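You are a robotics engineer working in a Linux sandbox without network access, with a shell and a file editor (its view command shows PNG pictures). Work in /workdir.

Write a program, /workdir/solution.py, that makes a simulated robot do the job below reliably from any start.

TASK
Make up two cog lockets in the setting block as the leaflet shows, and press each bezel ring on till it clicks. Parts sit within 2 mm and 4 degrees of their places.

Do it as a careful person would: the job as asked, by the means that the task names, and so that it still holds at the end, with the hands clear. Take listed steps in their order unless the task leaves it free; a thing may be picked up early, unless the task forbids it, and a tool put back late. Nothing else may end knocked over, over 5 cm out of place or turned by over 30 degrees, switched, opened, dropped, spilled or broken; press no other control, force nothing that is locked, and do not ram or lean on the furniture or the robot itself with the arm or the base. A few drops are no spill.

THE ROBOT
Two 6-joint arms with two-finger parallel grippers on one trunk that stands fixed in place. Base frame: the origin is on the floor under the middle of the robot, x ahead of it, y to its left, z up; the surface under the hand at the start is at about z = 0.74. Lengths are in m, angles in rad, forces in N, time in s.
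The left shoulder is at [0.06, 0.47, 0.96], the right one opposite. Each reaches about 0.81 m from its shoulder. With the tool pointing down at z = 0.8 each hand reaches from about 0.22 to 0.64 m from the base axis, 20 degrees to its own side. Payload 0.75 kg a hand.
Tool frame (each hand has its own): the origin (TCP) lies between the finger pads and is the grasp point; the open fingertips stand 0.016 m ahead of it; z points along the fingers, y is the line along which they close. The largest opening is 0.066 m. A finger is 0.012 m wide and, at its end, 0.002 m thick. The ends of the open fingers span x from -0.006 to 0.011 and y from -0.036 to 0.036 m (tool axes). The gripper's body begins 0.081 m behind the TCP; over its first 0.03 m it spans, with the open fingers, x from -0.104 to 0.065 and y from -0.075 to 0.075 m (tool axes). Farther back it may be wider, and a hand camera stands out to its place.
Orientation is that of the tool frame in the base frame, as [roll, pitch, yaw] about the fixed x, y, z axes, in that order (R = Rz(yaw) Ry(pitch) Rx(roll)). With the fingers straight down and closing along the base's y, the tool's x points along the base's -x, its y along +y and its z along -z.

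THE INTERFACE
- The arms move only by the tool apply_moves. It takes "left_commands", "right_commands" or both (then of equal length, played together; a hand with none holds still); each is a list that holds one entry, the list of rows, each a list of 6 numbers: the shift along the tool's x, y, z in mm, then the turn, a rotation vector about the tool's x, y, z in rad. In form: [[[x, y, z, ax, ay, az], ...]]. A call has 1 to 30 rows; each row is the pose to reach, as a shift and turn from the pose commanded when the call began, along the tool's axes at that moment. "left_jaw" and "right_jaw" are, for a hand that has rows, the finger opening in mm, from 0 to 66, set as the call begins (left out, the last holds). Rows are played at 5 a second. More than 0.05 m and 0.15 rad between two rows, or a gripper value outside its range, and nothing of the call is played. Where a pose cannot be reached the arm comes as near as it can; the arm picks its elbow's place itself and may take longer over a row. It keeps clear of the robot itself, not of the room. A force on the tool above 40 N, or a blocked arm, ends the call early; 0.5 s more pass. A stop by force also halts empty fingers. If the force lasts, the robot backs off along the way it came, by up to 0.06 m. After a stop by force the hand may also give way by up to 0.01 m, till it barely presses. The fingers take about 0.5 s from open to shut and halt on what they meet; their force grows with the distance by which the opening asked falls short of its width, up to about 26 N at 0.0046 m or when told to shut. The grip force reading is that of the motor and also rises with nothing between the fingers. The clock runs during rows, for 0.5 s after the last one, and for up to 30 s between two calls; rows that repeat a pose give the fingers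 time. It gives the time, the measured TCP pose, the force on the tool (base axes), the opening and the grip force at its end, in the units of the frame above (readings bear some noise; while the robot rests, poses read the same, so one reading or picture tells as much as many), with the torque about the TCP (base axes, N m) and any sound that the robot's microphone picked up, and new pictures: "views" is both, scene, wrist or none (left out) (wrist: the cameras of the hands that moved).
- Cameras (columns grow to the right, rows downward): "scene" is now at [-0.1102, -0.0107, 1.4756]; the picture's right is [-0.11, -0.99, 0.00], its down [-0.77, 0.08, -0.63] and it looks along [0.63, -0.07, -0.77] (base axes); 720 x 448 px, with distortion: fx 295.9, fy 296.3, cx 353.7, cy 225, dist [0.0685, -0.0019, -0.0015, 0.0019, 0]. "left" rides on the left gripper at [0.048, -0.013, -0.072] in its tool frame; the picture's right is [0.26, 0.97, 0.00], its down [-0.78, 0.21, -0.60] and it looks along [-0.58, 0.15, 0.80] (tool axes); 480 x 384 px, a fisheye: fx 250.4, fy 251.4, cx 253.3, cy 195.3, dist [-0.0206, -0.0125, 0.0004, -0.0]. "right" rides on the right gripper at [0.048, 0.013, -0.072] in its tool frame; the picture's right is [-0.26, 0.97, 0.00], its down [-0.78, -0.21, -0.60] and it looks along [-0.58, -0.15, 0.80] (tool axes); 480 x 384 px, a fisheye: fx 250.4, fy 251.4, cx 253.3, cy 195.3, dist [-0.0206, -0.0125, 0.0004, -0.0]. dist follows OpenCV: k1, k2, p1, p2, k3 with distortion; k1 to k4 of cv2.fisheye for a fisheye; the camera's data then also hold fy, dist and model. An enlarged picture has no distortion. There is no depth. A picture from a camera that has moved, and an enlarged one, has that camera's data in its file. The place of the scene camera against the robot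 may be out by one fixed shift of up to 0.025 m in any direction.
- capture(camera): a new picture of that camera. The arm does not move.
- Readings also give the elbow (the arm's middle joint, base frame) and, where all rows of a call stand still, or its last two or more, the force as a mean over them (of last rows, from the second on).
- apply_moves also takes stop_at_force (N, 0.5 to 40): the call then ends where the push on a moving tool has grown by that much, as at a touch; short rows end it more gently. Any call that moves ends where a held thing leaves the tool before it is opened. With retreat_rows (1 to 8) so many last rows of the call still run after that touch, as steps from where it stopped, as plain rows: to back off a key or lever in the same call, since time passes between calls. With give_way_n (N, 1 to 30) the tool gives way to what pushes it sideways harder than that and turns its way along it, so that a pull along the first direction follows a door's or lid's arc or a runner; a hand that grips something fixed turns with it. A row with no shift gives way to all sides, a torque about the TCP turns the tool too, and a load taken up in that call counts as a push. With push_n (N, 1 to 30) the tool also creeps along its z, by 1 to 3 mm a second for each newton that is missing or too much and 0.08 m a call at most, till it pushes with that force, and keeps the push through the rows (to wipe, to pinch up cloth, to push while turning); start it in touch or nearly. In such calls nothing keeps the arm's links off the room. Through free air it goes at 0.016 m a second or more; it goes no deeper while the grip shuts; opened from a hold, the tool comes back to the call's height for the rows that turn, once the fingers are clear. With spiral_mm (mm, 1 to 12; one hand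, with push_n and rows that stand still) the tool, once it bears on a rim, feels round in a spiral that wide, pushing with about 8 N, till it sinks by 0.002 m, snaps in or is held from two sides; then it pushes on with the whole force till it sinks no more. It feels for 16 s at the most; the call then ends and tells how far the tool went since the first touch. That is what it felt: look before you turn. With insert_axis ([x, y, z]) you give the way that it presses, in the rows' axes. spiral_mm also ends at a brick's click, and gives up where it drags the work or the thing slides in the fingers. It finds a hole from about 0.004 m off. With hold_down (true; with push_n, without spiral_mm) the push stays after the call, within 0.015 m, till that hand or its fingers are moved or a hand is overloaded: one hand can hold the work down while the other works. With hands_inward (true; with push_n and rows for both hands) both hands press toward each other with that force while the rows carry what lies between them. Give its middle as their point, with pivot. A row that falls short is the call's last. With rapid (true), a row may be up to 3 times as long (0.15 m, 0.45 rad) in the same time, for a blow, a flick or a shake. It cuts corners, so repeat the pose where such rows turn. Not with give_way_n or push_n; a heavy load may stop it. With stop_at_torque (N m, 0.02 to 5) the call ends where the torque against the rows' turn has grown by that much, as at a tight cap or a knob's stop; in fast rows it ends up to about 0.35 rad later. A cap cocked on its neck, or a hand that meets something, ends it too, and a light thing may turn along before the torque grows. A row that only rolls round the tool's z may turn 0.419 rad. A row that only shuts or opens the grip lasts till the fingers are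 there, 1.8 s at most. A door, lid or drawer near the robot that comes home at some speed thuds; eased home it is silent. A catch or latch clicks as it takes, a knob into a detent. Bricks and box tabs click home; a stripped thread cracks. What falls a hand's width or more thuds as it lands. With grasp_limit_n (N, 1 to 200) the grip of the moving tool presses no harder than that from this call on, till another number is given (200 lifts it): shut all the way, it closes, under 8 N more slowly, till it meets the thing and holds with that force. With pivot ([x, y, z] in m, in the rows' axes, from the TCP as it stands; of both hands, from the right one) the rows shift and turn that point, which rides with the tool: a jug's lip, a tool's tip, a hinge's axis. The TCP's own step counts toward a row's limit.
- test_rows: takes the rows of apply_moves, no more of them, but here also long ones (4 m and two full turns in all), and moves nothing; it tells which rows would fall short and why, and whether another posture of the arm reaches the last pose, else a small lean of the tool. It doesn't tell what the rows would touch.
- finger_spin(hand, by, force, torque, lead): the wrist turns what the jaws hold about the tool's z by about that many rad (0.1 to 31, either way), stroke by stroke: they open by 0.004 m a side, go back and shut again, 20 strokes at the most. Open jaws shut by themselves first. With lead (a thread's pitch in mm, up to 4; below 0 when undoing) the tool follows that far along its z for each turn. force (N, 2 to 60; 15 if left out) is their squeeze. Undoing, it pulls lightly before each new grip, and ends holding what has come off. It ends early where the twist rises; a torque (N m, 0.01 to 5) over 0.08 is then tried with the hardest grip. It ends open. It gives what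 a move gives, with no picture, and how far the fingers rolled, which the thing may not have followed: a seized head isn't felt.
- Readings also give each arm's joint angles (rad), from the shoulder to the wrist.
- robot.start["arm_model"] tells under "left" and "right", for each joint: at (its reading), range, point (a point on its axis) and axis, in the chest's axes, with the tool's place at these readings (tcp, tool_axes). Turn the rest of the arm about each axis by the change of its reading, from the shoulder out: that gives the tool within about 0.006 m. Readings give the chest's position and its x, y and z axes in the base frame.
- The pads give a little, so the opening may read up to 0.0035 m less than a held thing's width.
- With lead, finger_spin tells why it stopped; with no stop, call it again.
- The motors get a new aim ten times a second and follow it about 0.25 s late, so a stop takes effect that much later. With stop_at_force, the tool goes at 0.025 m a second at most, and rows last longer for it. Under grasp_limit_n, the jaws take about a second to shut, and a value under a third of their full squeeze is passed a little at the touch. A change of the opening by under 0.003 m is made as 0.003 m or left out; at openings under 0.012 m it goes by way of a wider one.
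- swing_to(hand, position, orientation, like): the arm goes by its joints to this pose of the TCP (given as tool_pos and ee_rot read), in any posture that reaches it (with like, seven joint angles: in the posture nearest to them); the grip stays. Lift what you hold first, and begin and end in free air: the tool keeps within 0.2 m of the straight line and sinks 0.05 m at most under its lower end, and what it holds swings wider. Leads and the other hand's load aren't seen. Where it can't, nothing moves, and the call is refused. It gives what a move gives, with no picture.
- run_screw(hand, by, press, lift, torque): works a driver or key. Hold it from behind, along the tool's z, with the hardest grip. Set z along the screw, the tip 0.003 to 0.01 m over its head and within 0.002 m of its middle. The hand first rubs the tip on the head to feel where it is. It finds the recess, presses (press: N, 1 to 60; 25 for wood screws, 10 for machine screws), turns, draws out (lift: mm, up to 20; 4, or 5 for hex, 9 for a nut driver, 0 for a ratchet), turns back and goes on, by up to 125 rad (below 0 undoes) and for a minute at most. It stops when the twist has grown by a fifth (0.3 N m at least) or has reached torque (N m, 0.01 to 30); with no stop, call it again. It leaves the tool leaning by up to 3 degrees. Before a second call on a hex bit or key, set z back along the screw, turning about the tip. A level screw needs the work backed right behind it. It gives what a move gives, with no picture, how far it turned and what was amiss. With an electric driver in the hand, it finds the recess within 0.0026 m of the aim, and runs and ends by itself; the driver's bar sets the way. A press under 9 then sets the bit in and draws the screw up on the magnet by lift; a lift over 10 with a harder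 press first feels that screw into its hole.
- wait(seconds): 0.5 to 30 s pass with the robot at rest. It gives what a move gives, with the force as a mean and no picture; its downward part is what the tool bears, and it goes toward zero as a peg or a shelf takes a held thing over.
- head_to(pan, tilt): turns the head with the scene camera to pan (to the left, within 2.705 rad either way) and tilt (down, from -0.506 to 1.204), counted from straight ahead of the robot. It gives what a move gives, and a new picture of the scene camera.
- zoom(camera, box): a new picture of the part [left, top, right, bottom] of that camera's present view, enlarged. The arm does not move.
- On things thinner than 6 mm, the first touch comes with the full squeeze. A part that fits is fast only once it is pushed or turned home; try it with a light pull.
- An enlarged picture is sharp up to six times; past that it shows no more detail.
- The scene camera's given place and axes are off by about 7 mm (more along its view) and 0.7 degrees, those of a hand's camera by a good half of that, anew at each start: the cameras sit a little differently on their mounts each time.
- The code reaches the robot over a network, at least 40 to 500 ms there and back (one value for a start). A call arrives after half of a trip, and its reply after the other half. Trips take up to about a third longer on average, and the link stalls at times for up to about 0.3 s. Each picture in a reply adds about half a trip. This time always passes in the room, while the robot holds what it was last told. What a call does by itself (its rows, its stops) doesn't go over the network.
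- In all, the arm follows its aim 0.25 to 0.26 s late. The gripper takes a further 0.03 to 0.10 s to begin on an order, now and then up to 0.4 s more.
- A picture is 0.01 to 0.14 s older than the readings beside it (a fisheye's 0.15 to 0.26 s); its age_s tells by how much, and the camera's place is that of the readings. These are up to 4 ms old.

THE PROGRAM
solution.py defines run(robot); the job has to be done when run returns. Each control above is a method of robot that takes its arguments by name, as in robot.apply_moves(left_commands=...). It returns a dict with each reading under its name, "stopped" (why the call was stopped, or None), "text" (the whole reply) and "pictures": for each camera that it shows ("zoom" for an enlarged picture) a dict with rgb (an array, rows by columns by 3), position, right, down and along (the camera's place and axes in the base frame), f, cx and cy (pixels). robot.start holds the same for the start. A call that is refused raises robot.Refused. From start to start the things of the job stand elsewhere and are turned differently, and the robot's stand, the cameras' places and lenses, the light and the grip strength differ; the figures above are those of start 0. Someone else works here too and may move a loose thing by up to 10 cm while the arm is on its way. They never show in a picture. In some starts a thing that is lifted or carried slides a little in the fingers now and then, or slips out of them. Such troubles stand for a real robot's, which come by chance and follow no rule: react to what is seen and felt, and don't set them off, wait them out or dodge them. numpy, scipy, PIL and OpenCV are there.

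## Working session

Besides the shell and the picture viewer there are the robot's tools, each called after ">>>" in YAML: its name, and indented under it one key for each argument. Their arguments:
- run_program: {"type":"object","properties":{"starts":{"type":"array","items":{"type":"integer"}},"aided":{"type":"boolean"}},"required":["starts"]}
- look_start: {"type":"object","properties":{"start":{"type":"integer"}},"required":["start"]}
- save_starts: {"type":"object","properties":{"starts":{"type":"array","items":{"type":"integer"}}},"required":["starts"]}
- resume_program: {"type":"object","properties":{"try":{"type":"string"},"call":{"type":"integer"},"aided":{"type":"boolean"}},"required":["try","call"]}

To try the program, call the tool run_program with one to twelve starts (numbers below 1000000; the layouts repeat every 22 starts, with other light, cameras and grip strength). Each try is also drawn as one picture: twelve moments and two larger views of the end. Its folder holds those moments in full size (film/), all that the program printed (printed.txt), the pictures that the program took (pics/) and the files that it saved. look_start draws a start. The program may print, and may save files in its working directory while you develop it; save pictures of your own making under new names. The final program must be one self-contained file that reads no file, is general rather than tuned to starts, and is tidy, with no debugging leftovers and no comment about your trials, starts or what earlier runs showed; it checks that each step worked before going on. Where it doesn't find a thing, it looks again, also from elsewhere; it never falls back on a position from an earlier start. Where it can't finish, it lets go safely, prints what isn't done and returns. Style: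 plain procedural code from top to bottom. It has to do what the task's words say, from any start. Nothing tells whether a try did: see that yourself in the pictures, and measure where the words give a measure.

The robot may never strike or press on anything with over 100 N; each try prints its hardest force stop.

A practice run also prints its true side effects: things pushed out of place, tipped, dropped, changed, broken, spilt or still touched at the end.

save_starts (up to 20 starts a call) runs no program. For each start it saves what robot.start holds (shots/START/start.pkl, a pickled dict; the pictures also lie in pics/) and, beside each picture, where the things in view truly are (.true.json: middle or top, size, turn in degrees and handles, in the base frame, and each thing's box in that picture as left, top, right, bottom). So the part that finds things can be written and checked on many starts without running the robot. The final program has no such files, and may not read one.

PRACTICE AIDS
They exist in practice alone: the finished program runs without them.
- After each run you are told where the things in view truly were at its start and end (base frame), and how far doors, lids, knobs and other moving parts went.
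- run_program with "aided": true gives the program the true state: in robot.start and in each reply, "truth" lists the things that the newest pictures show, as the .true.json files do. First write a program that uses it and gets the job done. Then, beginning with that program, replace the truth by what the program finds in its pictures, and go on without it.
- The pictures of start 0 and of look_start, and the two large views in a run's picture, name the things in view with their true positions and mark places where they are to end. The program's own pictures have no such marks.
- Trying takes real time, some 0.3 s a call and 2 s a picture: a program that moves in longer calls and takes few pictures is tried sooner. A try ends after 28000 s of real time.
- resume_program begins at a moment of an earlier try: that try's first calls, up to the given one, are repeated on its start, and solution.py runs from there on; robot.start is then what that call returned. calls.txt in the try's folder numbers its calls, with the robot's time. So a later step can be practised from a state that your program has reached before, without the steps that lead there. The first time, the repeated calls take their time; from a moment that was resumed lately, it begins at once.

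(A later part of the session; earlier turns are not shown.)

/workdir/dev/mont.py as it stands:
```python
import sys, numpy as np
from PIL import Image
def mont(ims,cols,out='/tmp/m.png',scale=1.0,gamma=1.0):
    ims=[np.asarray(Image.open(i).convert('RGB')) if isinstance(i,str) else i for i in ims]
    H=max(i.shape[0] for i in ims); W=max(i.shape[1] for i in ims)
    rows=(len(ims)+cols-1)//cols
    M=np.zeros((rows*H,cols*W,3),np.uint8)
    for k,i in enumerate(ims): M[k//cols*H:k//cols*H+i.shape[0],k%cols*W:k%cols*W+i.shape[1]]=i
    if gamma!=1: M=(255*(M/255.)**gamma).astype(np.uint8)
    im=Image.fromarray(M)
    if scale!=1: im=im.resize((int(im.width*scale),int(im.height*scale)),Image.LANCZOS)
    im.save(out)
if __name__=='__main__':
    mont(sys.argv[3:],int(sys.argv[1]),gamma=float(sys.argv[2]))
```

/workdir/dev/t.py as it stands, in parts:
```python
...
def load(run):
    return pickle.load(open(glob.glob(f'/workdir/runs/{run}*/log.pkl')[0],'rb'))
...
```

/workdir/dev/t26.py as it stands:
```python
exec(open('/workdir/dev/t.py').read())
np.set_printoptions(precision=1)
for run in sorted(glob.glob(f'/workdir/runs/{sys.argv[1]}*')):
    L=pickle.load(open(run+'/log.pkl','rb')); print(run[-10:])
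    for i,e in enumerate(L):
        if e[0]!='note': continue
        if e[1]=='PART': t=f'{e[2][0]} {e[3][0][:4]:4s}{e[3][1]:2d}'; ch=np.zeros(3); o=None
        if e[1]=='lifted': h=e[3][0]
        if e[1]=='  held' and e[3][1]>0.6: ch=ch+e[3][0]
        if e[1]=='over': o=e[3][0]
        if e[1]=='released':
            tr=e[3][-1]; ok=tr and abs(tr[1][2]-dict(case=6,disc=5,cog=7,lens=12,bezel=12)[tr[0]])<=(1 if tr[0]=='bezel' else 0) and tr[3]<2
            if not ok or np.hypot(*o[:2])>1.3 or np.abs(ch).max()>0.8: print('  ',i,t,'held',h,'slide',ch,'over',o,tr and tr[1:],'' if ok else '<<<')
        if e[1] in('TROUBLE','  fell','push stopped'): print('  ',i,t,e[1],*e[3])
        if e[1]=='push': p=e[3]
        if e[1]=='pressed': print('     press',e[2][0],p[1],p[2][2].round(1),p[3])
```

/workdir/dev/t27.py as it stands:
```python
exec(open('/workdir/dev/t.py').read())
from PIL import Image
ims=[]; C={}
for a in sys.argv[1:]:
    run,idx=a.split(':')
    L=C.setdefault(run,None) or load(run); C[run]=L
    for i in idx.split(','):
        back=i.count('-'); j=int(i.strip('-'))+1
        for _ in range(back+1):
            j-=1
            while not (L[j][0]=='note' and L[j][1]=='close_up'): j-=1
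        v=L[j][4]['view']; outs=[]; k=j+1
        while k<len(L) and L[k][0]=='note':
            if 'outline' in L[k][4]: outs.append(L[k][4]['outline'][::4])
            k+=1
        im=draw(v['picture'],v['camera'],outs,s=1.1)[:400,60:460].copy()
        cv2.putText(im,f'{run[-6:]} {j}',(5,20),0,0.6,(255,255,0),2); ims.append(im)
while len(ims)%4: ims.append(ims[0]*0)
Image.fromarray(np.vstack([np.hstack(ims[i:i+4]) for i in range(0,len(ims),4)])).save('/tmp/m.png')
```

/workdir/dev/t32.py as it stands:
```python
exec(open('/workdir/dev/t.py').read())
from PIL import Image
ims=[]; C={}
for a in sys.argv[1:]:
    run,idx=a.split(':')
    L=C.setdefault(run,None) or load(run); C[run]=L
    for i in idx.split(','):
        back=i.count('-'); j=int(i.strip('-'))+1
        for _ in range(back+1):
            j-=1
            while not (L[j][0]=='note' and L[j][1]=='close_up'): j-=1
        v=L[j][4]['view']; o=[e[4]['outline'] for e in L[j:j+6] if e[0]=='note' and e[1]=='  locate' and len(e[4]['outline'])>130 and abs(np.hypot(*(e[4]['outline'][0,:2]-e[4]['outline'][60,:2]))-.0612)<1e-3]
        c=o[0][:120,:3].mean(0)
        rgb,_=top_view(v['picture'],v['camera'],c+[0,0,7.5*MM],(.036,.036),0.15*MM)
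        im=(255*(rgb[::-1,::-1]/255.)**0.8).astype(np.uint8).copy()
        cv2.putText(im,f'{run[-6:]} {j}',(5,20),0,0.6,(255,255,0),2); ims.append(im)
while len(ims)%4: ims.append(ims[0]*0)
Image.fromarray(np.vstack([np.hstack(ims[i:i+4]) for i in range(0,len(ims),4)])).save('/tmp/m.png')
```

>>> run_program:
  starts: [22,23,24,25,26,27,28,29,30,31,32,33]
  aided: true

```text
start 22: the program ran to its end; ended at 644 s after 338 calls; force stops 0; side effects: none; picture: runs/024_start22/film.png
truly, at the start (base frame, m): locket case middle [0.471, 0.045, 0.765], turned -90.0 degrees; finished brass disc middle [0.467, 0.125, 0.761], turned -90.0 degrees; copper cog middle [0.579, -0.035, 0.762], turned -90.0 degrees; domed lens middle [0.562, 0.045, 0.765], turned -90.0 degrees; locket case middle [0.471, -0.245, 0.765], turned -90.0 degrees; finished brass disc middle [0.467, -0.325, 0.761], turned -90.0 degrees; copper cog middle [0.579, -0.165, 0.762], turned -90.0 degrees; bezel ring middle [0.562, 0.128, 0.764], turned -90.0 degrees; bezel ring middle [0.562, -0.328, 0.764], turned -90.0 degrees; teal mailer left inner wall middle [0.282, -0.736, 0.741], turned to -0.0 degrees (shut 90.0, open 0.0); teal mailer left wall top middle [0.282, -0.765, 0.741], turned to -0.0 degrees (shut 90.0, open 0.0); teal mailer left outer wall middle [0.282, -0.795, 0.741], turned to -0.0 degrees (shut 90.0, open 0.0); pendant box middle [0.372, -0.71, 0.749], turned -86.0 degrees; teal mailer left back ear middle [0.359, -0.803, 0.741], turned to 0.0 degrees (shut 90.0, open 0.0); teal mailer left front ear middle [0.205, -0.803, 0.741], turned to -0.0 degrees (shut 90.0, open 0.0); teal mailer left lid wing middle [0.437, -0.814, 0.741], turned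 to 0.0 degrees (shut 90.0, open 0.0)
truly, at the end (base frame, m): locket case middle [0.486, -0.056, 0.777], turned -92.0 degrees; finished brass disc middle [0.482, -0.055, 0.776], turned -101.0 degrees; copper cog middle [0.483, -0.055, 0.778], turned -91.0 degrees; domed lens middle [0.482, -0.056, 0.783], turned -104.0 degrees; locket case middle [0.486, -0.146, 0.777], turned -91.0 degrees; finished brass disc middle [0.482, -0.145, 0.776], turned -74.0 degrees; copper cog middle [0.482, -0.146, 0.778], turned -91.0 degrees; domed lens middle [0.481, -0.146, 0.783], turned -74.0 degrees; bezel ring middle [0.482, -0.056, 0.781], turned -109.0 degrees; bezel ring middle [0.482, -0.146, 0.781], turned -69.0 degrees; wax tin middle [0.462, -0.71, 0.748], turned -90.0 degrees; pendant box middle [0.372, -0.71, 0.749], turned -86.0 degrees; setting block middle [0.482, -0.1, 0.762], turned -90.0 degrees; blue job board middle [0.517, -0.1, 0.752], turned -90.0 degrees; teal mailer left inner wall middle [0.282, -0.736, 0.741], turned to -0.0 degrees (shut 90.0, open 0.0); locket leaflet middle [0.768, -0.165, 0.873], turned -95.0 degrees
truly, parts that move: teal mailer left inner wall turns from 90 (shut) to 0 (open) degrees: -0 at the start, -0 to -0 on the way, -0 at the end; teal mailer left wall top turns from 90 (shut) to 0 (open) degrees: -0 at the start, -0 to -0 on the way, -0 at the end; teal mailer left outer wall turns from 90 (shut) to 0 (open) degrees: -0 at the start, -0 to -0 on the way, -0 at the end; teal mailer left back ear turns from 90 (shut) to 0 (open) degrees: 0 at the start, 0 to 0 on the way, 0 at the end; teal mailer left front ear turns from 90 (shut) to 0 (open) degrees: -0 at the start, -0 to -0 on the way, -0 at the end; teal mailer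 left lid wing turns from 90 (shut) to 0 (open) degrees: 0 at the start, 0 to 0 on the way, 0 at the end

start 23: the program ran to its end; ended at 776 s after 416 calls; force stops 0; side effects: none; picture: runs/024_start23/film.png
truly, at the start (base frame, m): locket case middle [0.471, 0.045, 0.765], turned -90.0 degrees; finished brass disc middle [0.467, 0.125, 0.761], turned -90.0 degrees; copper cog middle [0.579, -0.035, 0.762], turned -90.0 degrees; locket case middle [0.471, -0.245, 0.765], turned -90.0 degrees; finished brass disc middle [0.467, -0.325, 0.761], turned -90.0 degrees; copper cog middle [0.579, -0.165, 0.762], turned -90.0 degrees; domed lens middle [0.562, -0.245, 0.765], turned -90.0 degrees; bezel ring middle [0.562, 0.128, 0.764], turned -90.0 degrees; bezel ring middle [0.562, -0.328, 0.764], turned -90.0 degrees; setting block middle [0.482, -0.1, 0.762], turned -90.0 degrees; blue job board middle [0.517, -0.1, 0.752], turned -90.0 degrees
truly, at the end (base frame, m): locket case middle [0.486, -0.055, 0.777], turned -88.0 degrees; finished brass disc middle [0.481, -0.055, 0.776], turned -99.0 degrees; copper cog middle [0.481, -0.055, 0.778], turned -87.0 degrees; domed lens middle [0.481, -0.056, 0.783], turned -102.0 degrees; locket case middle [0.486, -0.145, 0.777], turned -90.0 degrees; finished brass disc middle [0.481, -0.145, 0.776], turned -75.0 degrees; copper cog middle [0.481, -0.145, 0.778], turned -90.0 degrees; domed lens middle [0.481, -0.145, 0.783], turned -77.0 degrees; bezel ring middle [0.481, -0.055, 0.781], turned -105.0 degrees; bezel ring middle [0.481, -0.145, 0.781], turned -69.0 degrees; wax tin middle [0.462, -0.71, 0.748], turned -90.0 degrees; pendant box middle [0.372, -0.71, 0.749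], turned -86.0 degrees; setting block middle [0.482, -0.1, 0.762], turned -90.0 degrees; blue job board middle [0.517, -0.1, 0.752], turned -90.0 degrees; teal mailer left inner wall middle [0.282, -0.736, 0.741], turned to -0.0 degrees (shut 90.0, open 0.0); teal mailer left lid wing middle [0.437, -0.814, 0.741], turned to 0.0 degrees (shut 90.0, open 0.0)
truly, parts that move: teal mailer left inner wall turns from 90 (shut) to 0 (open) degrees: -0 at the start, -0 to -0 on the way, -0 at the end; teal mailer left wall top turns from 90 (shut) to 0 (open) degrees: -0 at the start, -0 to -0 on the way, -0 at the end; teal mailer left lid wing turns from 90 (shut) to 0 (open) degrees: 0 at the start, 0 to 0 on the way, 0 at the end

start 24: the program ran to its end; ended at 1011 s after 449 calls; force stops 0; side effects: none; picture: runs/024_start24/film.png
truly, at the start (base frame, m): locket case middle [0.471, 0.045, 0.765], turned -90.0 degrees; finished brass disc middle [0.467, 0.125, 0.761], turned -90.0 degrees; copper cog middle [0.579, -0.035, 0.762], turned -90.0 degrees; domed lens middle [0.562, 0.045, 0.765], turned -90.0 degrees; locket case middle [0.471, -0.245, 0.765], turned -90.0 degrees; finished brass disc middle [0.467, -0.325, 0.761], turned -90.0 degrees; copper cog middle [0.579, -0.165, 0.762], turned -90.0 degrees; bezel ring middle [0.562, 0.128, 0.764], turned -90.0 degrees; bezel ring middle [0.562, -0.328, 0.764], turned -90.0 degrees; setting block middle [0.482, -0.1, 0.762], turned -90.0 degrees; blue job board middle [0.517, -0.1, 0.752], turned -90.0 degrees
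truly, at the end (base frame, m): locket case middle [0.486, -0.055, 0.777], turned -92.0 degrees; finished brass disc middle [0.481, -0.055, 0.776], turned -103.0 degrees; copper cog middle [0.481, -0.055, 0.778], turned -89.0 degrees; domed lens middle [0.482, -0.056, 0.783], turned -99.0 degrees; locket case middle [0.485, -0.145, 0.777], turned -89.0 degrees; finished brass disc middle [0.481, -0.145, 0.776], turned -71.0 degrees; copper cog middle [0.481, -0.145, 0.778], turned -89.0 degrees; domed lens middle [0.481, -0.145, 0.783], turned -76.0 degrees; bezel ring middle [0.481, -0.055, 0.781], turned -104.0 degrees; bezel ring middle [0.481, -0.145, 0.781], turned -72.0 degrees; wax tin middle [0.462, -0.71, 0.748], turned -90.0 degrees; pendant box middle [0.372, -0.71, 0.749], turned -86.0 degrees; setting block middle [0.482, -0.1, 0.762], turned -90.0 degrees; blue job board middle [0.517, -0.1, 0.752], turned -90.0 degrees; locket leaflet middle [0.781, -0.186, 0.873], turned -93.0 degrees; teal mailer left inner wall middle [0.282, -0.736, 0.741], turned to -0.0 degrees (shut 90.0, open 0.0)
truly, parts that move: teal mailer left inner wall turns from 90 (shut) to 0 (open) degrees: -0 at the start, -0 to -0 on the way, -0 at the end; teal mailer left wall top turns from 90 (shut) to 0 (open) degrees: -0 at the start, -0 to -0 on the way, -0 at the end

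start 25: the program ran to its end; ended at 639 s after 344 calls; force stops 0; side effects: none; picture: runs/024_start25/film.png
truly, at the start (base frame, m): locket case middle [0.471, 0.045, 0.765], turned -90.0 degrees; finished brass disc middle [0.467, 0.125, 0.761], turned -90.0 degrees; copper cog middle [0.579, -0.035, 0.762], turned -90.0 degrees; domed lens middle [0.562, 0.045, 0.765], turned -90.0 degrees; locket case middle [0.471, -0.245, 0.765], turned -90.0 degrees; finished brass disc middle [0.467, -0.325, 0.761], turned -90.0 degrees; copper cog middle [0.579, -0.165, 0.762], turned -90.0 degrees; bezel ring middle [0.562, 0.128, 0.764], turned -90.0 degrees; bezel ring middle [0.562, -0.328, 0.764], turned -90.0 degrees; setting block middle [0.482, -0.1, 0.762], turned -90.0 degrees; blue job board middle [0.517, -0.1, 0.752], turned -90.0 degrees
truly, at the end (base frame, m): locket case middle [0.486, -0.055, 0.777], turned -90.0 degrees; finished brass disc middle [0.481, -0.055, 0.776], turned -102.0 degrees; copper cog middle [0.482, -0.054, 0.778], turned -90.0 degrees; domed lens middle [0.482, -0.055, 0.783], turned -97.0 degrees; locket case middle [0.486, -0.146, 0.777], turned -89.0 degrees; finished brass disc middle [0.482, -0.145, 0.776], turned -71.0 degrees; copper cog middle [0.482, -0.146, 0.778], turned -89.0 degrees; domed lens middle [0.481, -0.146, 0.783], turned -76.0 degrees; bezel ring middle [0.481, -0.055, 0.781], turned -110.0 degrees; bezel ring middle [0.482, -0.146, 0.781], turned -68.0 degrees; wax tin middle [0.462, -0.71, 0.748], turned -90.0 degrees; pendant box middle [0.372, -0.71, 0.749], turned -86.0 degrees; setting block middle [0.482, -0.1, 0.762], turned -90.0 degrees; blue job board middle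 [0.517, -0.1, 0.752], turned -90.0 degrees; locket leaflet middle [0.781, -0.166, 0.873], turned -94.0 degrees; teal mailer left inner wall middle [0.282, -0.736, 0.741], turned to -0.0 degrees (shut 90.0, open 0.0)
truly, parts that move: teal mailer left inner wall turns from 90 (shut) to 0 (open) degrees: -0 at the start, -0 to -0 on the way, -0 at the end

start 26: the program ran to its end; ended at 808 s after 366 calls; force stops 0; side effects: none; picture: runs/024_start26/film.png
truly, at the start (base frame, m): locket case middle [0.471, 0.045, 0.765], turned -90.0 degrees; finished brass disc middle [0.467, 0.125, 0.761], turned -90.0 degrees; copper cog middle [0.579, -0.035, 0.762], turned -90.0 degrees; domed lens middle [0.562, 0.045, 0.765], turned -90.0 degrees; locket case middle [0.471, -0.245, 0.765], turned -90.0 degrees; finished brass disc middle [0.467, -0.325, 0.761], turned -90.0 degrees; copper cog middle [0.579, -0.165, 0.762], turned -90.0 degrees; domed lens middle [0.562, -0.245, 0.765], turned -90.0 degrees; bezel ring middle [0.562, 0.128, 0.764], turned -90.0 degrees; bezel ring middle [0.562, -0.328, 0.764], turned -90.0 degrees; setting block middle [0.482, -0.1, 0.762], turned -90.0 degrees; blue job board middle [0.517, -0.1, 0.752], turned -90.0 degrees
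truly, at the end (base frame, m): locket case middle [0.486, -0.056, 0.777], turned -91.0 degrees; finished brass disc middle [0.481, -0.056, 0.776], turned -102.0 degrees; copper cog middle [0.482, -0.055, 0.778], turned -90.0 degrees; domed lens middle [0.482, -0.056, 0.783], turned -101.0 degrees; locket case middle [0.485, -0.145, 0.777], turned -89.0 degrees; finished brass disc middle [0.481, -0.145, 0.776], turned -71.0 degrees; copper cog middle [0.481, -0.145, 0.778], turned -89.0 degrees; domed lens middle [0.481, -0.146, 0.783], turned -73.0 degrees; bezel ring middle [0.482, -0.056, 0.781], turned -108.0 degrees; bezel ring middle [0.481, -0.145, 0.781], turned -72.0 degrees; wax tin middle [0.462, -0.71, 0.748], turned -90.0 degrees; pendant box middle [0.372, -0.71, 0.749], turned -86.0 degrees; setting block middle [0.482, -0.1, 0.762], turned -90.0 degrees; blue job board middle [0.517, -0.1, 0.752], turned -90.0 degrees; teal mailer left inner wall middle [0.282, -0.736, 0.741], turned to -0.0 degrees (shut 90.0, open 0.0); teal mailer left wall top middle [0.282, -0.765, 0.741], turned to -0.0 degrees (shut 90.0, open 0.0)
truly, parts that move: teal mailer left inner wall turns from 90 (shut) to 0 (open) degrees: -0 at the start, -0 to -0 on the way, -0 at the end; teal mailer left wall top turns from 90 (shut) to 0 (open) degrees: -0 at the start, -0 to -0 on the way, -0 at the end; teal mailer left lid wing turns from 90 (shut) to 0 (open) degrees: 0 at the start, 0 to 0 on the way, 0 at the end

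start 27: the program ran to its end; ended at 552 s after 301 calls; force stops 0; side effects: none; picture: runs/024_start27/film.png
truly, at the start (base frame, m): locket case middle [0.471, 0.045, 0.765], turned -90.0 degrees; finished brass disc middle [0.467, 0.125, 0.761], turned -90.0 degrees; copper cog middle [0.579, -0.035, 0.762], turned -90.0 degrees; domed lens middle [0.562, 0.045, 0.765], turned -90.0 degrees; locket case middle [0.471, -0.245, 0.765], turned -90.0 degrees; finished brass disc middle [0.467, -0.325, 0.761], turned -90.0 degrees; copper cog middle [0.579, -0.165, 0.762], turned -90.0 degrees; domed lens middle [0.562, -0.245, 0.765], turned -90.0 degrees; bezel ring middle [0.562, 0.128, 0.764], turned -90.0 degrees; bezel ring middle [0.562, -0.328, 0.764], turned -90.0 degrees; teal mailer left inner wall middle [0.282, -0.736, 0.741], turned to -0.0 degrees (shut 90.0, open 0.0); teal mailer left wall top middle [0.282, -0.765, 0.741], turned to -0.0 degrees (shut 90.0, open 0.0); pendant box middle [0.372, -0.71, 0.749], turned -86.0 degrees; teal mailer left outer wall middle [0.282, -0.795, 0.741], turned to -0.0 degrees (shut 90.0, open 0.0); teal mailer left back ear middle [0.359, -0.803, 0.741], turned to 0.0 degrees (shut 90.0, open 0.0); teal mailer left front ear middle [0.205, -0.803, 0.741], turned to -0.0 degrees (shut 90.0, open 0.0)
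truly, at the end (base frame, m): locket case middle [0.47, 0.043, 0.765], turned -88.0 degrees; finished brass disc middle [0.482, -0.054, 0.771], turned -101.0 degrees; copper cog middle [0.483, -0.053, 0.773], turned -89.0 degrees; domed lens middle [0.483, -0.054, 0.778], turned -102.0 degrees; locket case middle [0.487, -0.144, 0.777], turned -89.0 degrees; finished brass disc middle [0.482, -0.144, 0.776], turned -71.0 degrees; copper cog middle [0.483, -0.144, 0.778], turned -89.0 degrees; domed lens middle [0.482, -0.144, 0.783], turned -74.0 degrees; bezel ring middle [0.482, -0.054, 0.776], turned -107.0 degrees; bezel ring middle [0.574, -0.326, 0.762], turned -99.0 degrees; wax tin middle [0.462, -0.71, 0.748], turned -90.0 degrees; pendant box middle [0.372, -0.71, 0.749], turned -86.0 degrees; setting block middle [0.482, -0.099, 0.762], turned -90.0 degrees; blue job board middle [0.517, -0.098, 0.752], turned -90.0 degrees; teal mailer left lid wing middle [0.437, -0.814, 0.741], turned to 0.0 degrees (shut 90.0, open 0.0); teal mailer left back ear middle [0.359, -0.803, 0.741], turned to 0.0 degrees (shut 90.0, open 0.0)
truly, parts that move: teal mailer left inner wall turns from 90 (shut) to 0 (open) degrees: -0 at the start, -0 to -0 on the way, -0 at the end; teal mailer left wall top turns from 90 (shut) to 0 (open) degrees: -0 at the start, -0 to -0 on the way, -0 at the end; teal mailer left outer wall turns from 90 (shut) to 0 (open) degrees: -0 at the start, -0 to -0 on the way, -0 at the end; teal mailer left back ear turns from 90 (shut) to 0 (open) degrees: 0 at the start, 0 to 0 on the way, 0 at the end; teal mailer left front ear turns from 90 (shut) to 0 (open) degrees: -0 at the start, -0 to -0 on the way, -0 at the end; teal mailer left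 lid wing turns from 90 (shut) to 0 (open) degrees: 0 at the start, 0 to 0 on the way, 0 at the end

start 28: the program ran to its end; ended at 697 s after 377 calls; force stops 0; side effects: none; picture: runs/024_start28/film.png
truly, at the start (base frame, m): locket case middle [0.471, 0.095, 0.765], turned -90.0 degrees; finished brass disc middle [0.467, 0.175, 0.761], turned -90.0 degrees; copper cog middle [0.579, 0.015, 0.762], turned -90.0 degrees; domed lens middle [0.562, 0.095, 0.765], turned -90.0 degrees; locket case middle [0.471, -0.195, 0.765], turned -90.0 degrees; finished brass disc middle [0.467, -0.275, 0.761], turned -90.0 degrees; copper cog middle [0.579, -0.115, 0.762], turned -90.0 degrees; bezel ring middle [0.562, 0.178, 0.764], turned -90.0 degrees; bezel ring middle [0.562, -0.278, 0.764], turned -90.0 degrees; setting block middle [0.482, -0.05, 0.762], turned -90.0 degrees; blue job board middle [0.517, -0.05, 0.752], turned -90.0 degrees
truly, at the end (base frame, m): locket case middle [0.486, -0.005, 0.777], turned -91.0 degrees; finished brass disc middle [0.482, -0.005, 0.776], turned -104.0 degrees; copper cog middle [0.482, -0.005, 0.778], turned -89.0 degrees; domed lens middle [0.481, -0.006, 0.783], turned -101.0 degrees; locket case middle [0.486, -0.095, 0.777], turned -89.0 degrees; finished brass disc middle [0.482, -0.095, 0.776], turned -73.0 degrees; copper cog middle [0.482, -0.096, 0.778], turned -88.0 degrees; domed lens middle [0.481, -0.096, 0.783], turned -76.0 degrees; bezel ring middle [0.481, -0.005, 0.781], turned -108.0 degrees; bezel ring middle [0.481, -0.095, 0.781], turned -71.0 degrees; wax tin middle [0.462, -0.66, 0.748], turned -90.0 degrees; pendant box middle [0.372, -0.66, 0.749],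 turned -86.0 degrees; teal mailer left inner wall middle [0.282, -0.686, 0.741], turned to -0.0 degrees (shut 90.0, open 0.0); teal mailer left lid wing middle [0.437, -0.764, 0.741], turned to 0.0 degrees (shut 90.0, open 0.0); teal mailer left back ear middle [0.359, -0.753, 0.741], turned to 0.0 degrees (shut 90.0, open 0.0); teal mailer left wall top middle [0.282, -0.715, 0.741], turned to -0.0 degrees (shut 90.0, open 0.0)
truly, parts that move: teal mailer left inner wall turns from 90 (shut) to 0 (open) degrees: -0 at the start, -0 to -0 on the way, -0 at the end; teal mailer left wall top turns from 90 (shut) to 0 (open) degrees: -0 at the start, -0 to -0 on the way, -0 at the end; teal mailer left lid wing turns from 90 (shut) to 0 (open) degrees: 0 at the start, 0 to 0 on the way, 0 at the end; teal mailer left back ear turns from 90 (shut) to 0 (open) degrees: 0 at the start, 0 to 0 on the way, 0 at the end

start 29: the program ran to its end; ended at 841 s after 433 calls; force stops 0; side effects: none; picture: runs/024_start29/film.png
truly, at the start (base frame, m): locket case middle [0.471, 0.045, 0.765], turned -90.0 degrees; finished brass disc middle [0.467, 0.125, 0.761], turned -90.0 degrees; copper cog middle [0.579, -0.035, 0.762], turned -90.0 degrees; domed lens middle [0.562, 0.045, 0.765], turned -90.0 degrees; locket case middle [0.471, -0.245, 0.765], turned -90.0 degrees; finished brass disc middle [0.467, -0.325, 0.761], turned -90.0 degrees; copper cog middle [0.579, -0.165, 0.762], turned -90.0 degrees; domed lens middle [0.562, -0.245, 0.765], turned -90.0 degrees; bezel ring middle [0.562, 0.128, 0.764], turned -90.0 degrees; bezel ring middle [0.562, -0.328, 0.764], turned -90.0 degrees; setting block middle [0.482, -0.1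, 0.762], turned -90.0 degrees; blue job board middle [0.517, -0.1, 0.752], turned -90.0 degrees
truly, at the end (base frame, m): locket case middle [0.485, -0.055, 0.777], turned -86.0 degrees; finished brass disc middle [0.481, -0.055, 0.776], turned -97.0 degrees; copper cog middle [0.481, -0.055, 0.778], turned -87.0 degrees; domed lens middle [0.481, -0.055, 0.783], turned -100.0 degrees; locket case middle [0.486, -0.145, 0.777], turned -87.0 degrees; finished brass disc middle [0.481, -0.145, 0.776], turned -70.0 degrees; copper cog middle [0.482, -0.145, 0.778], turned -88.0 degrees; domed lens middle [0.482, -0.146, 0.783], turned -74.0 degrees; bezel ring middle [0.481, -0.055, 0.781], turned -106.0 degrees; bezel ring middle [0.481, -0.145, 0.781], turned -69.0 degrees; wax tin middle [0.462, -0.71, 0.748], turned -90.0 degrees; pendant box middle [0.372, -0.71, 0.749], turned -86.0 degrees; setting block middle [0.482, -0.1, 0.762], turned -90.0 degrees; blue job board middle [0.517, -0.1, 0.752], turned -90.0 degrees; teal mailer left inner wall middle [0.282, -0.736, 0.741], turned to -0.0 degrees (shut 90.0, open 0.0); teal mailer left wall top middle [0.282, -0.765, 0.741], turned to -0.0 degrees (shut 90.0, open 0.0)
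truly, parts that move: teal mailer left inner wall turns from 90 (shut) to 0 (open) degrees: -0 at the start, -0 to -0 on the way, -0 at the end; teal mailer left wall top turns from 90 (shut) to 0 (open) degrees: -0 at the start, -0 to -0 on the way, -0 at the end

start 30: the program ran to its end; ended at 763 s after 390 calls; force stops 0; side effects: none; picture: runs/024_start30/film.png
truly, at the start (base frame, m): locket case middle [0.471, 0.095, 0.765], turned -90.0 degrees; finished brass disc middle [0.467, 0.175, 0.761], turned -90.0 degrees; copper cog middle [0.579, 0.015, 0.762], turned -90.0 degrees; domed lens middle [0.562, 0.095, 0.765], turned -90.0 degrees; locket case middle [0.471, -0.195, 0.765], turned -90.0 degrees; finished brass disc middle [0.467, -0.275, 0.761], turned -90.0 degrees; copper cog middle [0.579, -0.115, 0.762], turned -90.0 degrees; bezel ring middle [0.562, 0.178, 0.764], turned -90.0 degrees; bezel ring middle [0.562, -0.278, 0.764], turned -90.0 degrees; setting block middle [0.482, -0.05, 0.762], turned -90.0 degrees; blue job board middle [0.517, -0.05, 0.752], turned -90.0 degrees
truly, at the end (base frame, m): locket case middle [0.485, -0.006, 0.777], turned -90.0 degrees; finished brass disc middle [0.481, -0.005, 0.776], turned -104.0 degrees; copper cog middle [0.481, -0.006, 0.778], turned -90.0 degrees; domed lens middle [0.481, -0.005, 0.783], turned -103.0 degrees; locket case middle [0.486, -0.096, 0.777], turned -92.0 degrees; finished brass disc middle [0.482, -0.096, 0.776], turned -76.0 degrees; copper cog middle [0.481, -0.096, 0.778], turned -91.0 degrees; domed lens middle [0.481, -0.096, 0.783], turned -79.0 degrees; bezel ring middle [0.481, -0.005, 0.781], turned -109.0 degrees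; bezel ring middle [0.481, -0.096, 0.781], turned -73.0 degrees; wax tin middle [0.462, -0.66, 0.748], turned -90.0 degrees; pendant box middle [0.372, -0.66, 0.749], turned -86.0 degrees; teal mailer left inner wall middle [0.282, -0.686, 0.741], turned to -0.0 degrees (shut 90.0, open 0.0); teal mailer left lid wing middle [0.437, -0.764, 0.741], turned to 0.0 degrees (shut 90.0, open 0.0); teal mailer left wall top middle [0.282, -0.715, 0.741], turned to -0.0 degrees (shut 90.0, open 0.0); teal mailer left back ear middle [0.359, -0.753, 0.741], turned to 0.0 degrees (shut 90.0, open 0.0)
truly, parts that move: teal mailer left inner wall turns from 90 (shut) to 0 (open) degrees: -0 at the start, -0 to -0 on the way, -0 at the end; teal mailer left wall top turns from 90 (shut) to 0 (open) degrees: -0 at the start, -0 to -0 on the way, -0 at the end; teal mailer left lid wing turns from 90 (shut) to 0 (open) degrees: 0 at the start, 0 to 0 on the way, 0 at the end; teal mailer left back ear turns from 90 (shut) to 0 (open) degrees: 0 at the start, 0 to 0 on the way, 0 at the end

start 31: the program ran to its end; ended at 829 s after 384 calls; force stops 0; side effects: none; picture: runs/024_start31/film.png
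truly, at the start (base frame, m): locket case middle [0.471, 0.045, 0.765], turned -90.0 degrees; finished brass disc middle [0.467, 0.125, 0.761], turned -90.0 degrees; copper cog middle [0.579, -0.035, 0.762], turned -90.0 degrees; domed lens middle [0.562, 0.045, 0.765], turned -90.0 degrees; locket case middle [0.471, -0.245, 0.765], turned -90.0 degrees; finished brass disc middle [0.467, -0.325, 0.761], turned -90.0 degrees; copper cog middle [0.579, -0.165, 0.762], turned -90.0 degrees; domed lens middle [0.562, -0.245, 0.765], turned -90.0 degrees; bezel ring middle [0.562, 0.128, 0.764], turned -90.0 degrees; bezel ring middle [0.562, -0.328, 0.764], turned -90.0 degrees; setting block middle [0.482, -0.1, 0.762], turned -90.0 degrees; blue job board middle [0.517, -0.1, 0.752], turned -90.0 degrees; locket leaflet middle [0.767, 0.033, 0.873], turned -86.0 degrees
truly, at the end (base frame, m): locket case middle [0.485, -0.055, 0.777], turned -85.0 degrees; finished brass disc middle [0.481, -0.056, 0.776], turned -98.0 degrees; copper cog middle [0.481, -0.055, 0.778], turned -88.0 degrees; domed lens middle [0.481, -0.055, 0.783], turned -100.0 degrees; locket case middle [0.486, -0.146, 0.777], turned -90.0 degrees; finished brass disc middle [0.482, -0.146, 0.776], turned -72.0 degrees; copper cog middle [0.482, -0.146, 0.778], turned -90.0 degrees; domed lens middle [0.482, -0.146, 0.783], turned -76.0 degrees; bezel ring middle [0.481, -0.055, 0.781], turned -108.0 degrees; bezel ring middle [0.482, -0.146, 0.781], turned -68.0 degrees; wax tin middle [0.462, -0.71, 0.748], turned -90.0 degrees; pendant box middle [0.372, -0.71, 0.749], turned -86.0 degrees; setting block middle [0.482, -0.1, 0.762], turned -90.0 degrees; blue job board middle [0.517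, -0.1, 0.752], turned -90.0 degrees; teal mailer left inner wall middle [0.282, -0.736, 0.741], turned to -0.0 degrees (shut 90.0, open 0.0); teal mailer left lid wing middle [0.437, -0.814, 0.741], turned to 0.0 degrees (shut 90.0, open 0.0)
truly, parts that move: teal mailer left inner wall turns from 90 (shut) to 0 (open) degrees: -0 at the start, -0 to -0 on the way, -0 at the end; teal mailer left wall top turns from 90 (shut) to 0 (open) degrees: -0 at the start, -0 to -0 on the way, -0 at the end; teal mailer left lid wing turns from 90 (shut) to 0 (open) degrees: 0 at the start, 0 to 0 on the way, 0 at the end

start 32: the program ran to its end; ended at 789 s after 413 calls; force stops 0; side effects: none; picture: runs/024_start32/film.png
truly, at the start (base frame, m): locket case middle [0.471, 0.045, 0.765], turned -90.0 degrees; finished brass disc middle [0.467, 0.125, 0.761], turned -90.0 degrees; copper cog middle [0.579, -0.035, 0.762], turned -90.0 degrees; domed lens middle [0.562, 0.045, 0.765], turned -90.0 degrees; locket case middle [0.471, -0.245, 0.765], turned -90.0 degrees; finished brass disc middle [0.467, -0.325, 0.761], turned -90.0 degrees; copper cog middle [0.579, -0.165, 0.762], turned -90.0 degrees; domed lens middle [0.562, -0.245, 0.765], turned -90.0 degrees; bezel ring middle [0.562, 0.128, 0.764], turned -90.0 degrees; bezel ring middle [0.562, -0.328, 0.764], turned -90.0 degrees; setting block middle [0.482, -0.1, 0.762], turned -90.0 degrees; blue job board middle [0.517, -0.1, 0.752], turned -90.0 degrees
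truly, at the end (base frame, m): locket case middle [0.485, -0.055, 0.777], turned -88.0 degrees; finished brass disc middle [0.481, -0.055, 0.776], turned -100.0 degrees; copper cog middle [0.482, -0.054, 0.778], turned -86.0 degrees; domed lens middle [0.481, -0.055, 0.783], turned -95.0 degrees; locket case middle [0.486, -0.145, 0.777], turned -91.0 degrees; finished brass disc middle [0.481, -0.146, 0.776], turned -73.0 degrees; copper cog middle [0.482, -0.146, 0.778], turned -90.0 degrees; domed lens middle [0.481, -0.145, 0.783], turned -82.0 degrees; bezel ring middle [0.481, -0.055, 0.781], turned -104.0 degrees; bezel ring middle [0.482, -0.145, 0.781], turned -71.0 degrees; wax tin middle [0.462, -0.71, 0.748], turned -90.0 degrees; setting block middle [0.482, -0.1, 0.762], turned -90.0 degrees; pendant box middle [0.372, -0.71, 0.749], turned -86.0 degrees; blue job board middle [0.517, -0.1, 0.752], turned -90.0 degrees; locket leaflet middle [0.761, -0.144, 0.873], turned -94.0 degrees; teal mailer left inner wall middle [0.282, -0.736, 0.741], turned to -0.0 degrees (shut 90.0, open 0.0)
truly, parts that move: teal mailer left inner wall turns from 90 (shut) to 0 (open) degrees: -0 at the start, -0 to -0 on the way, -0 at the end

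start 33: the program ran to its end; ended at 715 s after 376 calls; force stops 0; side effects: none; picture: runs/024_start33/film.png
truly, at the start (base frame, m): locket case middle [0.471, 0.095, 0.765], turned -90.0 degrees; finished brass disc middle [0.467, 0.175, 0.761], turned -90.0 degrees; copper cog middle [0.579, 0.015, 0.762], turned -90.0 degrees; domed lens middle [0.562, 0.095, 0.765], turned -90.0 degrees; locket case middle [0.471, -0.195, 0.765], turned -90.0 degrees; finished brass disc middle [0.467, -0.275, 0.761], turned -90.0 degrees; copper cog middle [0.579, -0.115, 0.762], turned -90.0 degrees; domed lens middle [0.562, -0.195, 0.765], turned -90.0 degrees; bezel ring middle [0.562, 0.178, 0.764], turned -90.0 degrees; bezel ring middle [0.562, -0.278, 0.764], turned -90.0 degrees; setting block middle [0.482, -0.05, 0.762], turned -90.0 degrees; blue job board middle [0.517, -0.05, 0.752], turned -90.0 degrees; locket leaflet middle [0.794, -0.14, 0.873], turned -84.0 degrees
truly, at the end (base frame, m): locket case middle [0.486, -0.006, 0.777], turned -89.0 degrees; finished brass disc middle [0.482, -0.005, 0.776], turned -102.0 degrees; copper cog middle [0.482, -0.006, 0.778], turned -88.0 degrees; domed lens middle [0.481, -0.005, 0.783], turned -101.0 degrees; locket case middle [0.486, -0.096, 0.777], turned -89.0 degrees; finished brass disc middle [0.482, -0.096, 0.776], turned -73.0 degrees; copper cog middle [0.482, -0.095, 0.778], turned -88.0 degrees; domed lens middle [0.482, -0.096, 0.783], turned -76.0 degrees; bezel ring middle [0.482, -0.006, 0.781], turned -110.0 degrees; bezel ring middle [0.482, -0.096, 0.781], turned -70.0 degrees; wax tin middle [0.462, -0.66, 0.748], turned -90.0 degrees; pendant box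 middle [0.372, -0.66, 0.749], turned -86.0 degrees; teal mailer left inner wall middle [0.282, -0.686, 0.741], turned to -0.0 degrees (shut 90.0, open 0.0); teal mailer left lid wing middle [0.437, -0.764, 0.741], turned to 0.0 degrees (shut 90.0, open 0.0); teal mailer left back ear middle [0.359, -0.753, 0.741], turned to 0.0 degrees (shut 90.0, open 0.0); teal mailer left wall top middle [0.282, -0.715, 0.741], turned to -0.0 degrees (shut 90.0, open 0.0)
truly, parts that move: teal mailer left inner wall turns from 90 (shut) to 0 (open) degrees: -0 at the start, -0 to -0 on the way, -0 at the end; teal mailer left wall top turns from 90 (shut) to 0 (open) degrees: -0 at the start, -0 to -0 on the way, -0 at the end; teal mailer left lid wing turns from 90 (shut) to 0 (open) degrees: 0 at the start, 0 to 0 on the way, 0 at the end; teal mailer left back ear turns from 90 (shut) to 0 (open) degrees: 0 at the start, 0 to 0 on the way, 0 at the end
```

```bash
cd /workdir; python3 dev/t26.py 024 | grep -v "snap$"; grep -h "pressed" runs/024*/notes.txt | wc -l;  grep -n "TROUBLE" -B12 runs/024_start27/notes.txt | cut -c1-170
```

```text
24_start22
24_start23
   237 r disc-1 held [-0.5 -0.2  7.8] slide [-0.1  0.2 -2.9] over [ 0.  -0.5  0. ] ([0, 0, 5], 16.0, 0) 
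   476 r cog  1 held [ 1.  -0.2  9.4] slide [-0.   0.  -2.8] over [-0.  -0.1 -0.1] ([-1, 0, 7], 1.0, 0) 
   527 r lens-1 TROUBLE the right arm was stopped: stopped in row 5 (right hand): the held thing left the tool; th [  0.5 -46.   49.4]
   534 r lens-1   fell ('lens', [0, 0, 12], 13.0, 0)
   631 l lens 1 held [2.8 0.2 6.5] slide [0. 0. 0.] over [0.3 0.1 0.3] ([0, 4, 14], -12.0, 7) <<<
24_start24
   760 r beze-1 held [0.1 0.  1.9] slide [ 1.4 -0.1  0.1] over [0.  0.3 0.6] ([-1, 0, 12], 17.0, 0) 
24_start25
24_start26
   634 r beze-1 held [1.3 0.  3.5] slide [ 1.6 -0.1  0.6] over [-0.4  0.3  0.6] ([-1, 0, 12], 18.0, 0) 
24_start27
   105 r case 1 TROUBLE the right arm was stopped: stopped in row 3 (right hand): the held thing left the tool; th [-16.9 142.   64.3]
   112 r case 1   fell ('case', [5, -90, 6], 0.0, 0)
   204 r disc-1 held [ 0.2 -0.2  6.6] slide [ 0.1  0.2 -2.9] over [ 0.2 -0.3  0.2] ([1, 0, 5], 18.0, 0) 
   260 l disc 1 held [0.2 0.1 5.6] slide [0.1 0.  0.3] over [ 0.1 -0.1 -1.1] ([0, 0, 0], -11.0, 0) <<<
   399 r cog  1 held [ 1.2 -0.1  7.8] slide [-0.  -0.1 -2. ] over [ 0.3  0.3 -0.3] ([1, 1, 2], 0.0, 0) <<<
   519 l lens 1 held [-0.7  0.1  6.1] slide [0. 0. 0.] over [ 0.3  0.2 -0.5] ([2, 1, 7], -11.0, 0) <<<
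   544 r beze-1 TROUBLE the bezel is not in the hand [  79.3 -226.8   18.7]
   551 r beze-1   fell ('bezel', [92, -182, -9], -9.0, 25)
   603 l beze 1 held [ 0.6 -0.   2.5] slide [-0.  -0.1 -0.2] over [ 0.2 -0.2  1.3] ([1, 1, 5], -17.0, 1) <<<
     press r [ 1.   0.2 35.5] 7.3 None
24_start28
   671 r beze-1 held [2.7 0.  3.2] slide [ 0.6 -0.1  1.2] over [0.1 0.2 0.9] ([-1, 0, 12], 19.0, 0) 
24_start29
24_start30
   685 r beze-1 held [ 1.7 -0.   3. ] slide [ 1.1 -0.1  0.4] over [-0.1  0.3  0.2] ([-1, -1, 12], 20.0, 0) 
24_start31
24_start32
   251 r disc-1 held [ 1.6 -0.1  7.3] slide [ 0.1  0.  -6. ] over [-0.4 -0.4 -0.7] ([0, 0, 5], 18.0, 0) 
   595 r lens-1 held [ 1.8 -0.   5.4] slide [0. 0. 0.] over [-0.3  0.4 -0.3] ([0, -4, 14], 15.0, 7) <<<
   728 r beze-1 held [ 1.7 -0.   3.1] slide [ 1.3 -0.1  0.3] over [ 0.1 -0.1  0.4] ([-1, 0, 12], 21.0, 0) 
24_start33
   263 r disc-1 held [ 0.9 -0.2  8. ] slide [-0.1  0.4 -0.8] over [ 0.4 -0.1 -0.4] ([0, 0, 5], 16.0, 0) 
23
33-80   locate  0.88 [  0.48 -44.94  31.03] -0.2
34-81 released r 0.6 [ 0.6 -0.3  0. ] ('case', [5, 0, 6], 0.0, 0)
35-83 PART r case 1 [0.57 0.57] 0.63 87.2
36-86 look r [0.99 0.8 ] [-2.16 -0.61 -1.39] [-0.26 -0.37 -0.04] block [-0.35 -0.22] -0.2
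37-88    settle r [-4.53 -1.84 -6.33] [  0.    -9.88  -7.03  43.76  -8.25 -26.54]
38-90    settle r [ 0.13  0.07 -0.48] [  0.   -13.07 -13.4   17.11 -10.18   2.26]
39-92 look r [0.98 0.55] [1.39 0.36 0.47] [-0.06 -0.03 -0.06] block [-0.5  -0.22] -0.3
40-95   search  0.81 [-15.5 145.   19. ]
41-96   locate  0.94 [-15.22 144.73  19.03] -0.1
42-98    settle r [ 0.36 -0.87 -0.61] [  0.   -12.88 -15.28  20.49  -7.12  -0.15]
43-102   locate  0.9 [-14.78 143.82  19.05] 0.7
44-103 lifted r [-0.15  0.03  1.86] 0.7 0.9 50.1
45:105 TROUBLE r the right arm was stopped: stopped in row 3 (right hand): the held thing left the tool; th [-16.88 142.04  64.33]
--
243-518   locate  1.0 [-0.31 44.83 30.89] 0.1
244-519 released l 0.56 [-0.9  1.1  0. ] ('lens', [2, 1, 7], -11.0, 0)
245-523 PART r bezel -1 [0.07 0.45] 0.35 403.8
246-526 look r [0.93 0.42] [2.03 2.49 3.27] [ 0.49 -0.13  0.18] block [-0.34  0.59] 0.1
247-528    settle r [-0.99  0.94 -3.32] [  0.    13.9    1.03 -17.69   4.98  19.45]
248-530    settle r [ 0.47 -0.32  1.03] [  0.     5.88   6.77 -29.49  -1.2   20.02]
249-532 look r [0.97 0.  ] [ 1.57 -0.75 -0.41] [-0.02 -0.09 -0.21] block [0.06 0.06] -0.0
250-535   search  0.86 [  79.5 -228.    21. ]
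251-536   locate  1.0 [  79.53 -227.84   21.03] -0.0
252-538    settle r [0.64 0.85 1.06] [  0.     6.62   6.6  -27.96  -1.02  18.89]
253-542   locate  0.12 [  78.23 -228.04   21.47] -0.0
254-543 lifted r [-1.16 -1.11  2.79] -0.1 0.12 46.5
255:544 TROUBLE r the bezel is not in the hand [  79.33 -226.83   18.69]
```

```bash
cd /workdir; cat > dev/t34.py <<'E'
exec(open('/workdir/dev/t.py').read())
np.set_printoptions(precision=1)
def near(T,word,c):
    C=sorted([t for t in T if word in t['name']],key=lambda t:np.hypot(*(t['centre']-c)[:2]))
    return C[0] if C and np.hypot(*(C[0]['centre']-c)[:2])<0.012 else None
for run in sorted(glob.glob(f'/workdir/runs/{sys.argv[1]}*')):
    L=pickle.load(open(run+'/log.pkl','rb'))
    B=[t for e in L if e[0]=='call' for t in (e[3].get('truth') or []) if t['name']=='setting block'][0]
    for side in(-1,1):
      s=f'{run[-7:]} {side:2d}'
      for word in('case','cog'):
        c=np.array(B['centre'])+[0,side*.045,0]; last=None; tag=''; s+=f' | {word}'
        for i,e in enumerate(L):
            if e[0]=='note' and e[1]=='PART': kind=e[3][0][:2]+e[2][0]; tag='f'; sd=e[3][1]
            if e[0]=='note' and e[1]=='lifted': tag='c'
            if e[0]=='note' and e[1]=='over' and kind[:2]==word[:2] and sd==side: ov=e[3][1]
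            if e[0]=='note' and e[1]=='released': tag='a'
            if e[0]=='note' and e[1]=='push': tag='P'
            if e[0]=='call' and e[1]=='apply_moves' and tag=='c' and 'stop_at_force' in e[2]:
                tag='R'
                if kind[:2]==word[:2] and sd==side: s+=f' (seen {ov}, true {last})'; last=None
            if e[0]=='call' and e[3].get('truth'):
                t=near(e[3]['truth'],word,c)
                if t and t['yaw']+90!=last:
                    last=int(t['yaw']+90)
                    if not(tag=='c' and kind[:2]==word[:2] and sd==side): s+=f' {kind}{tag}:{last}'
      print(s)
E
python3 dev/t34.py 024;  python3 dev/t32.py 024_start23:631-,631 024_start32:595-,595; cp /tmp/m.png /tmp/m1.png; python3 dev/t27.py 024_start27:535,543,551,112; python3 dev/mont.py 1 1 /tmp/m1.png /tmp/m.png
```

```text
start22 -1 | case (seen 0.6, true 1) carR:1 lerc:0 berP:-1 | cog (seen 0.3, true 1) corR:1 lerc:0 berP:-1
start22  1 | case (seen 0.1, true 0) carR:0 belP:-2 | cog (seen 0.1, true 1) corR:1 belP:-1
start23 -1 | case (seen -0.2, true 0) carR:0 | cog (seen 0.5, true 1) corR:1 berP:0
start23  1 | case (seen -0.1, true 0) carR:0 lelc:1 lelc:2 | cog (seen 0.2, true 1) corR:1 lelc:2 lelc:3
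start24 -1 | case (seen 0.0, true 0) carR:0 lerc:1 | cog (seen -0.2, true 1) corR:1
start24  1 | case (seen -0.2, true 0) carR:0 corc:-1 belP:-2 | cog (seen 0.2, true 1) corR:2 lelc:1 lelc:2 lelc:1
start25 -1 | case (seen 0.1, true 0) carR:0 berP:1 | cog (seen 0.1, true 1) corR:1
start25  1 | case (seen -0.1, true 0) carR:0 belP:-1 belP:0 | cog (seen 0.3, true 1) corR:1 lelc:0
start26 -1 | case (seen 0.1, true 0) carR:0 berP:1 | cog (seen -0.3, true 0) corR:0 berP:1
start26  1 | case (seen -0.0, true 0) carR:0 belP:-1 | cog (seen 0.3, true 1) corR:1 lelc:0
start27 -1 | case (seen 0.2, true 0) carR:0 berf:1 | cog (seen 0.1, true 0) corR:0 berf:1
start27  1 | case | cog (seen -0.1, true 0) corR:0 belP:1
start28 -1 | case (seen 0.1, true 0) carR:0 berP:1 | cog (seen -0.0, true 1) corR:1 berP:2
start28  1 | case (seen -0.1, true 0) calR:0 dilc:-1 lelc:-2 lelc:-1 lelc:-3 lelc:-2 belc:-3 belP:-1 | cog (seen -0.1, true 1) colR:1 lelc:0 lelc:-1 belP:1
start29 -1 | case (seen -0.1, true 0) carR:0 dirc:1 berP:3 | cog (seen 0.1, true 0) corR:0 lerc:1 berP:2
start29  1 | case (seen 0.0, true 0) carR:0 dilc:1 corc:0 lelc:1 lelc:2 lelc:3 belP:4 | cog (seen 0.2, true 1) corR:-1 lelc:0 lelc:1 lelc:2 belP:3
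start30 -1 | case (seen 0.3, true 0) carR:0 dirc:-1 berc:0 berP:-2 | cog (seen 0.4, true 1) corR:1 berc:2 berP:-1
start30  1 | case (seen 0.1, true 0) calR:0 lelc:1 lelc:0 | cog (seen -0.3, true 1) colR:1 belP:0
start31 -1 | case (seen -0.1, true 0) carR:0 | cog (seen -0.0, true 0) corR:0
start31  1 | case (seen 0.1, true 0) carR:0 dilR:4 belP:5 | cog (seen -0.0, true 1) corR:1 belP:2
start32 -1 | case (seen -0.1, true 0) carR:0 berP:1 berP:0 berP:-1 | cog (seen -0.2, true 1) corR:1 berP:0
start32  1 | case (seen 0.3, true 0) carR:0 corc:-1 lelc:0 lelc:1 belP:2 | cog (seen 0.4, true 1) corR:1 lelc:2 belP:3 belP:4
start33 -1 | case (seen 0.2, true 0) carR:0 berP:1 | cog (seen -0.2, true 1) corR:1 berP:2
start33  1 | case (seen -0.2, true 0) calR:0 lelc:1 | cog (seen 0.3, true 1) colR:1 lelc:2
```

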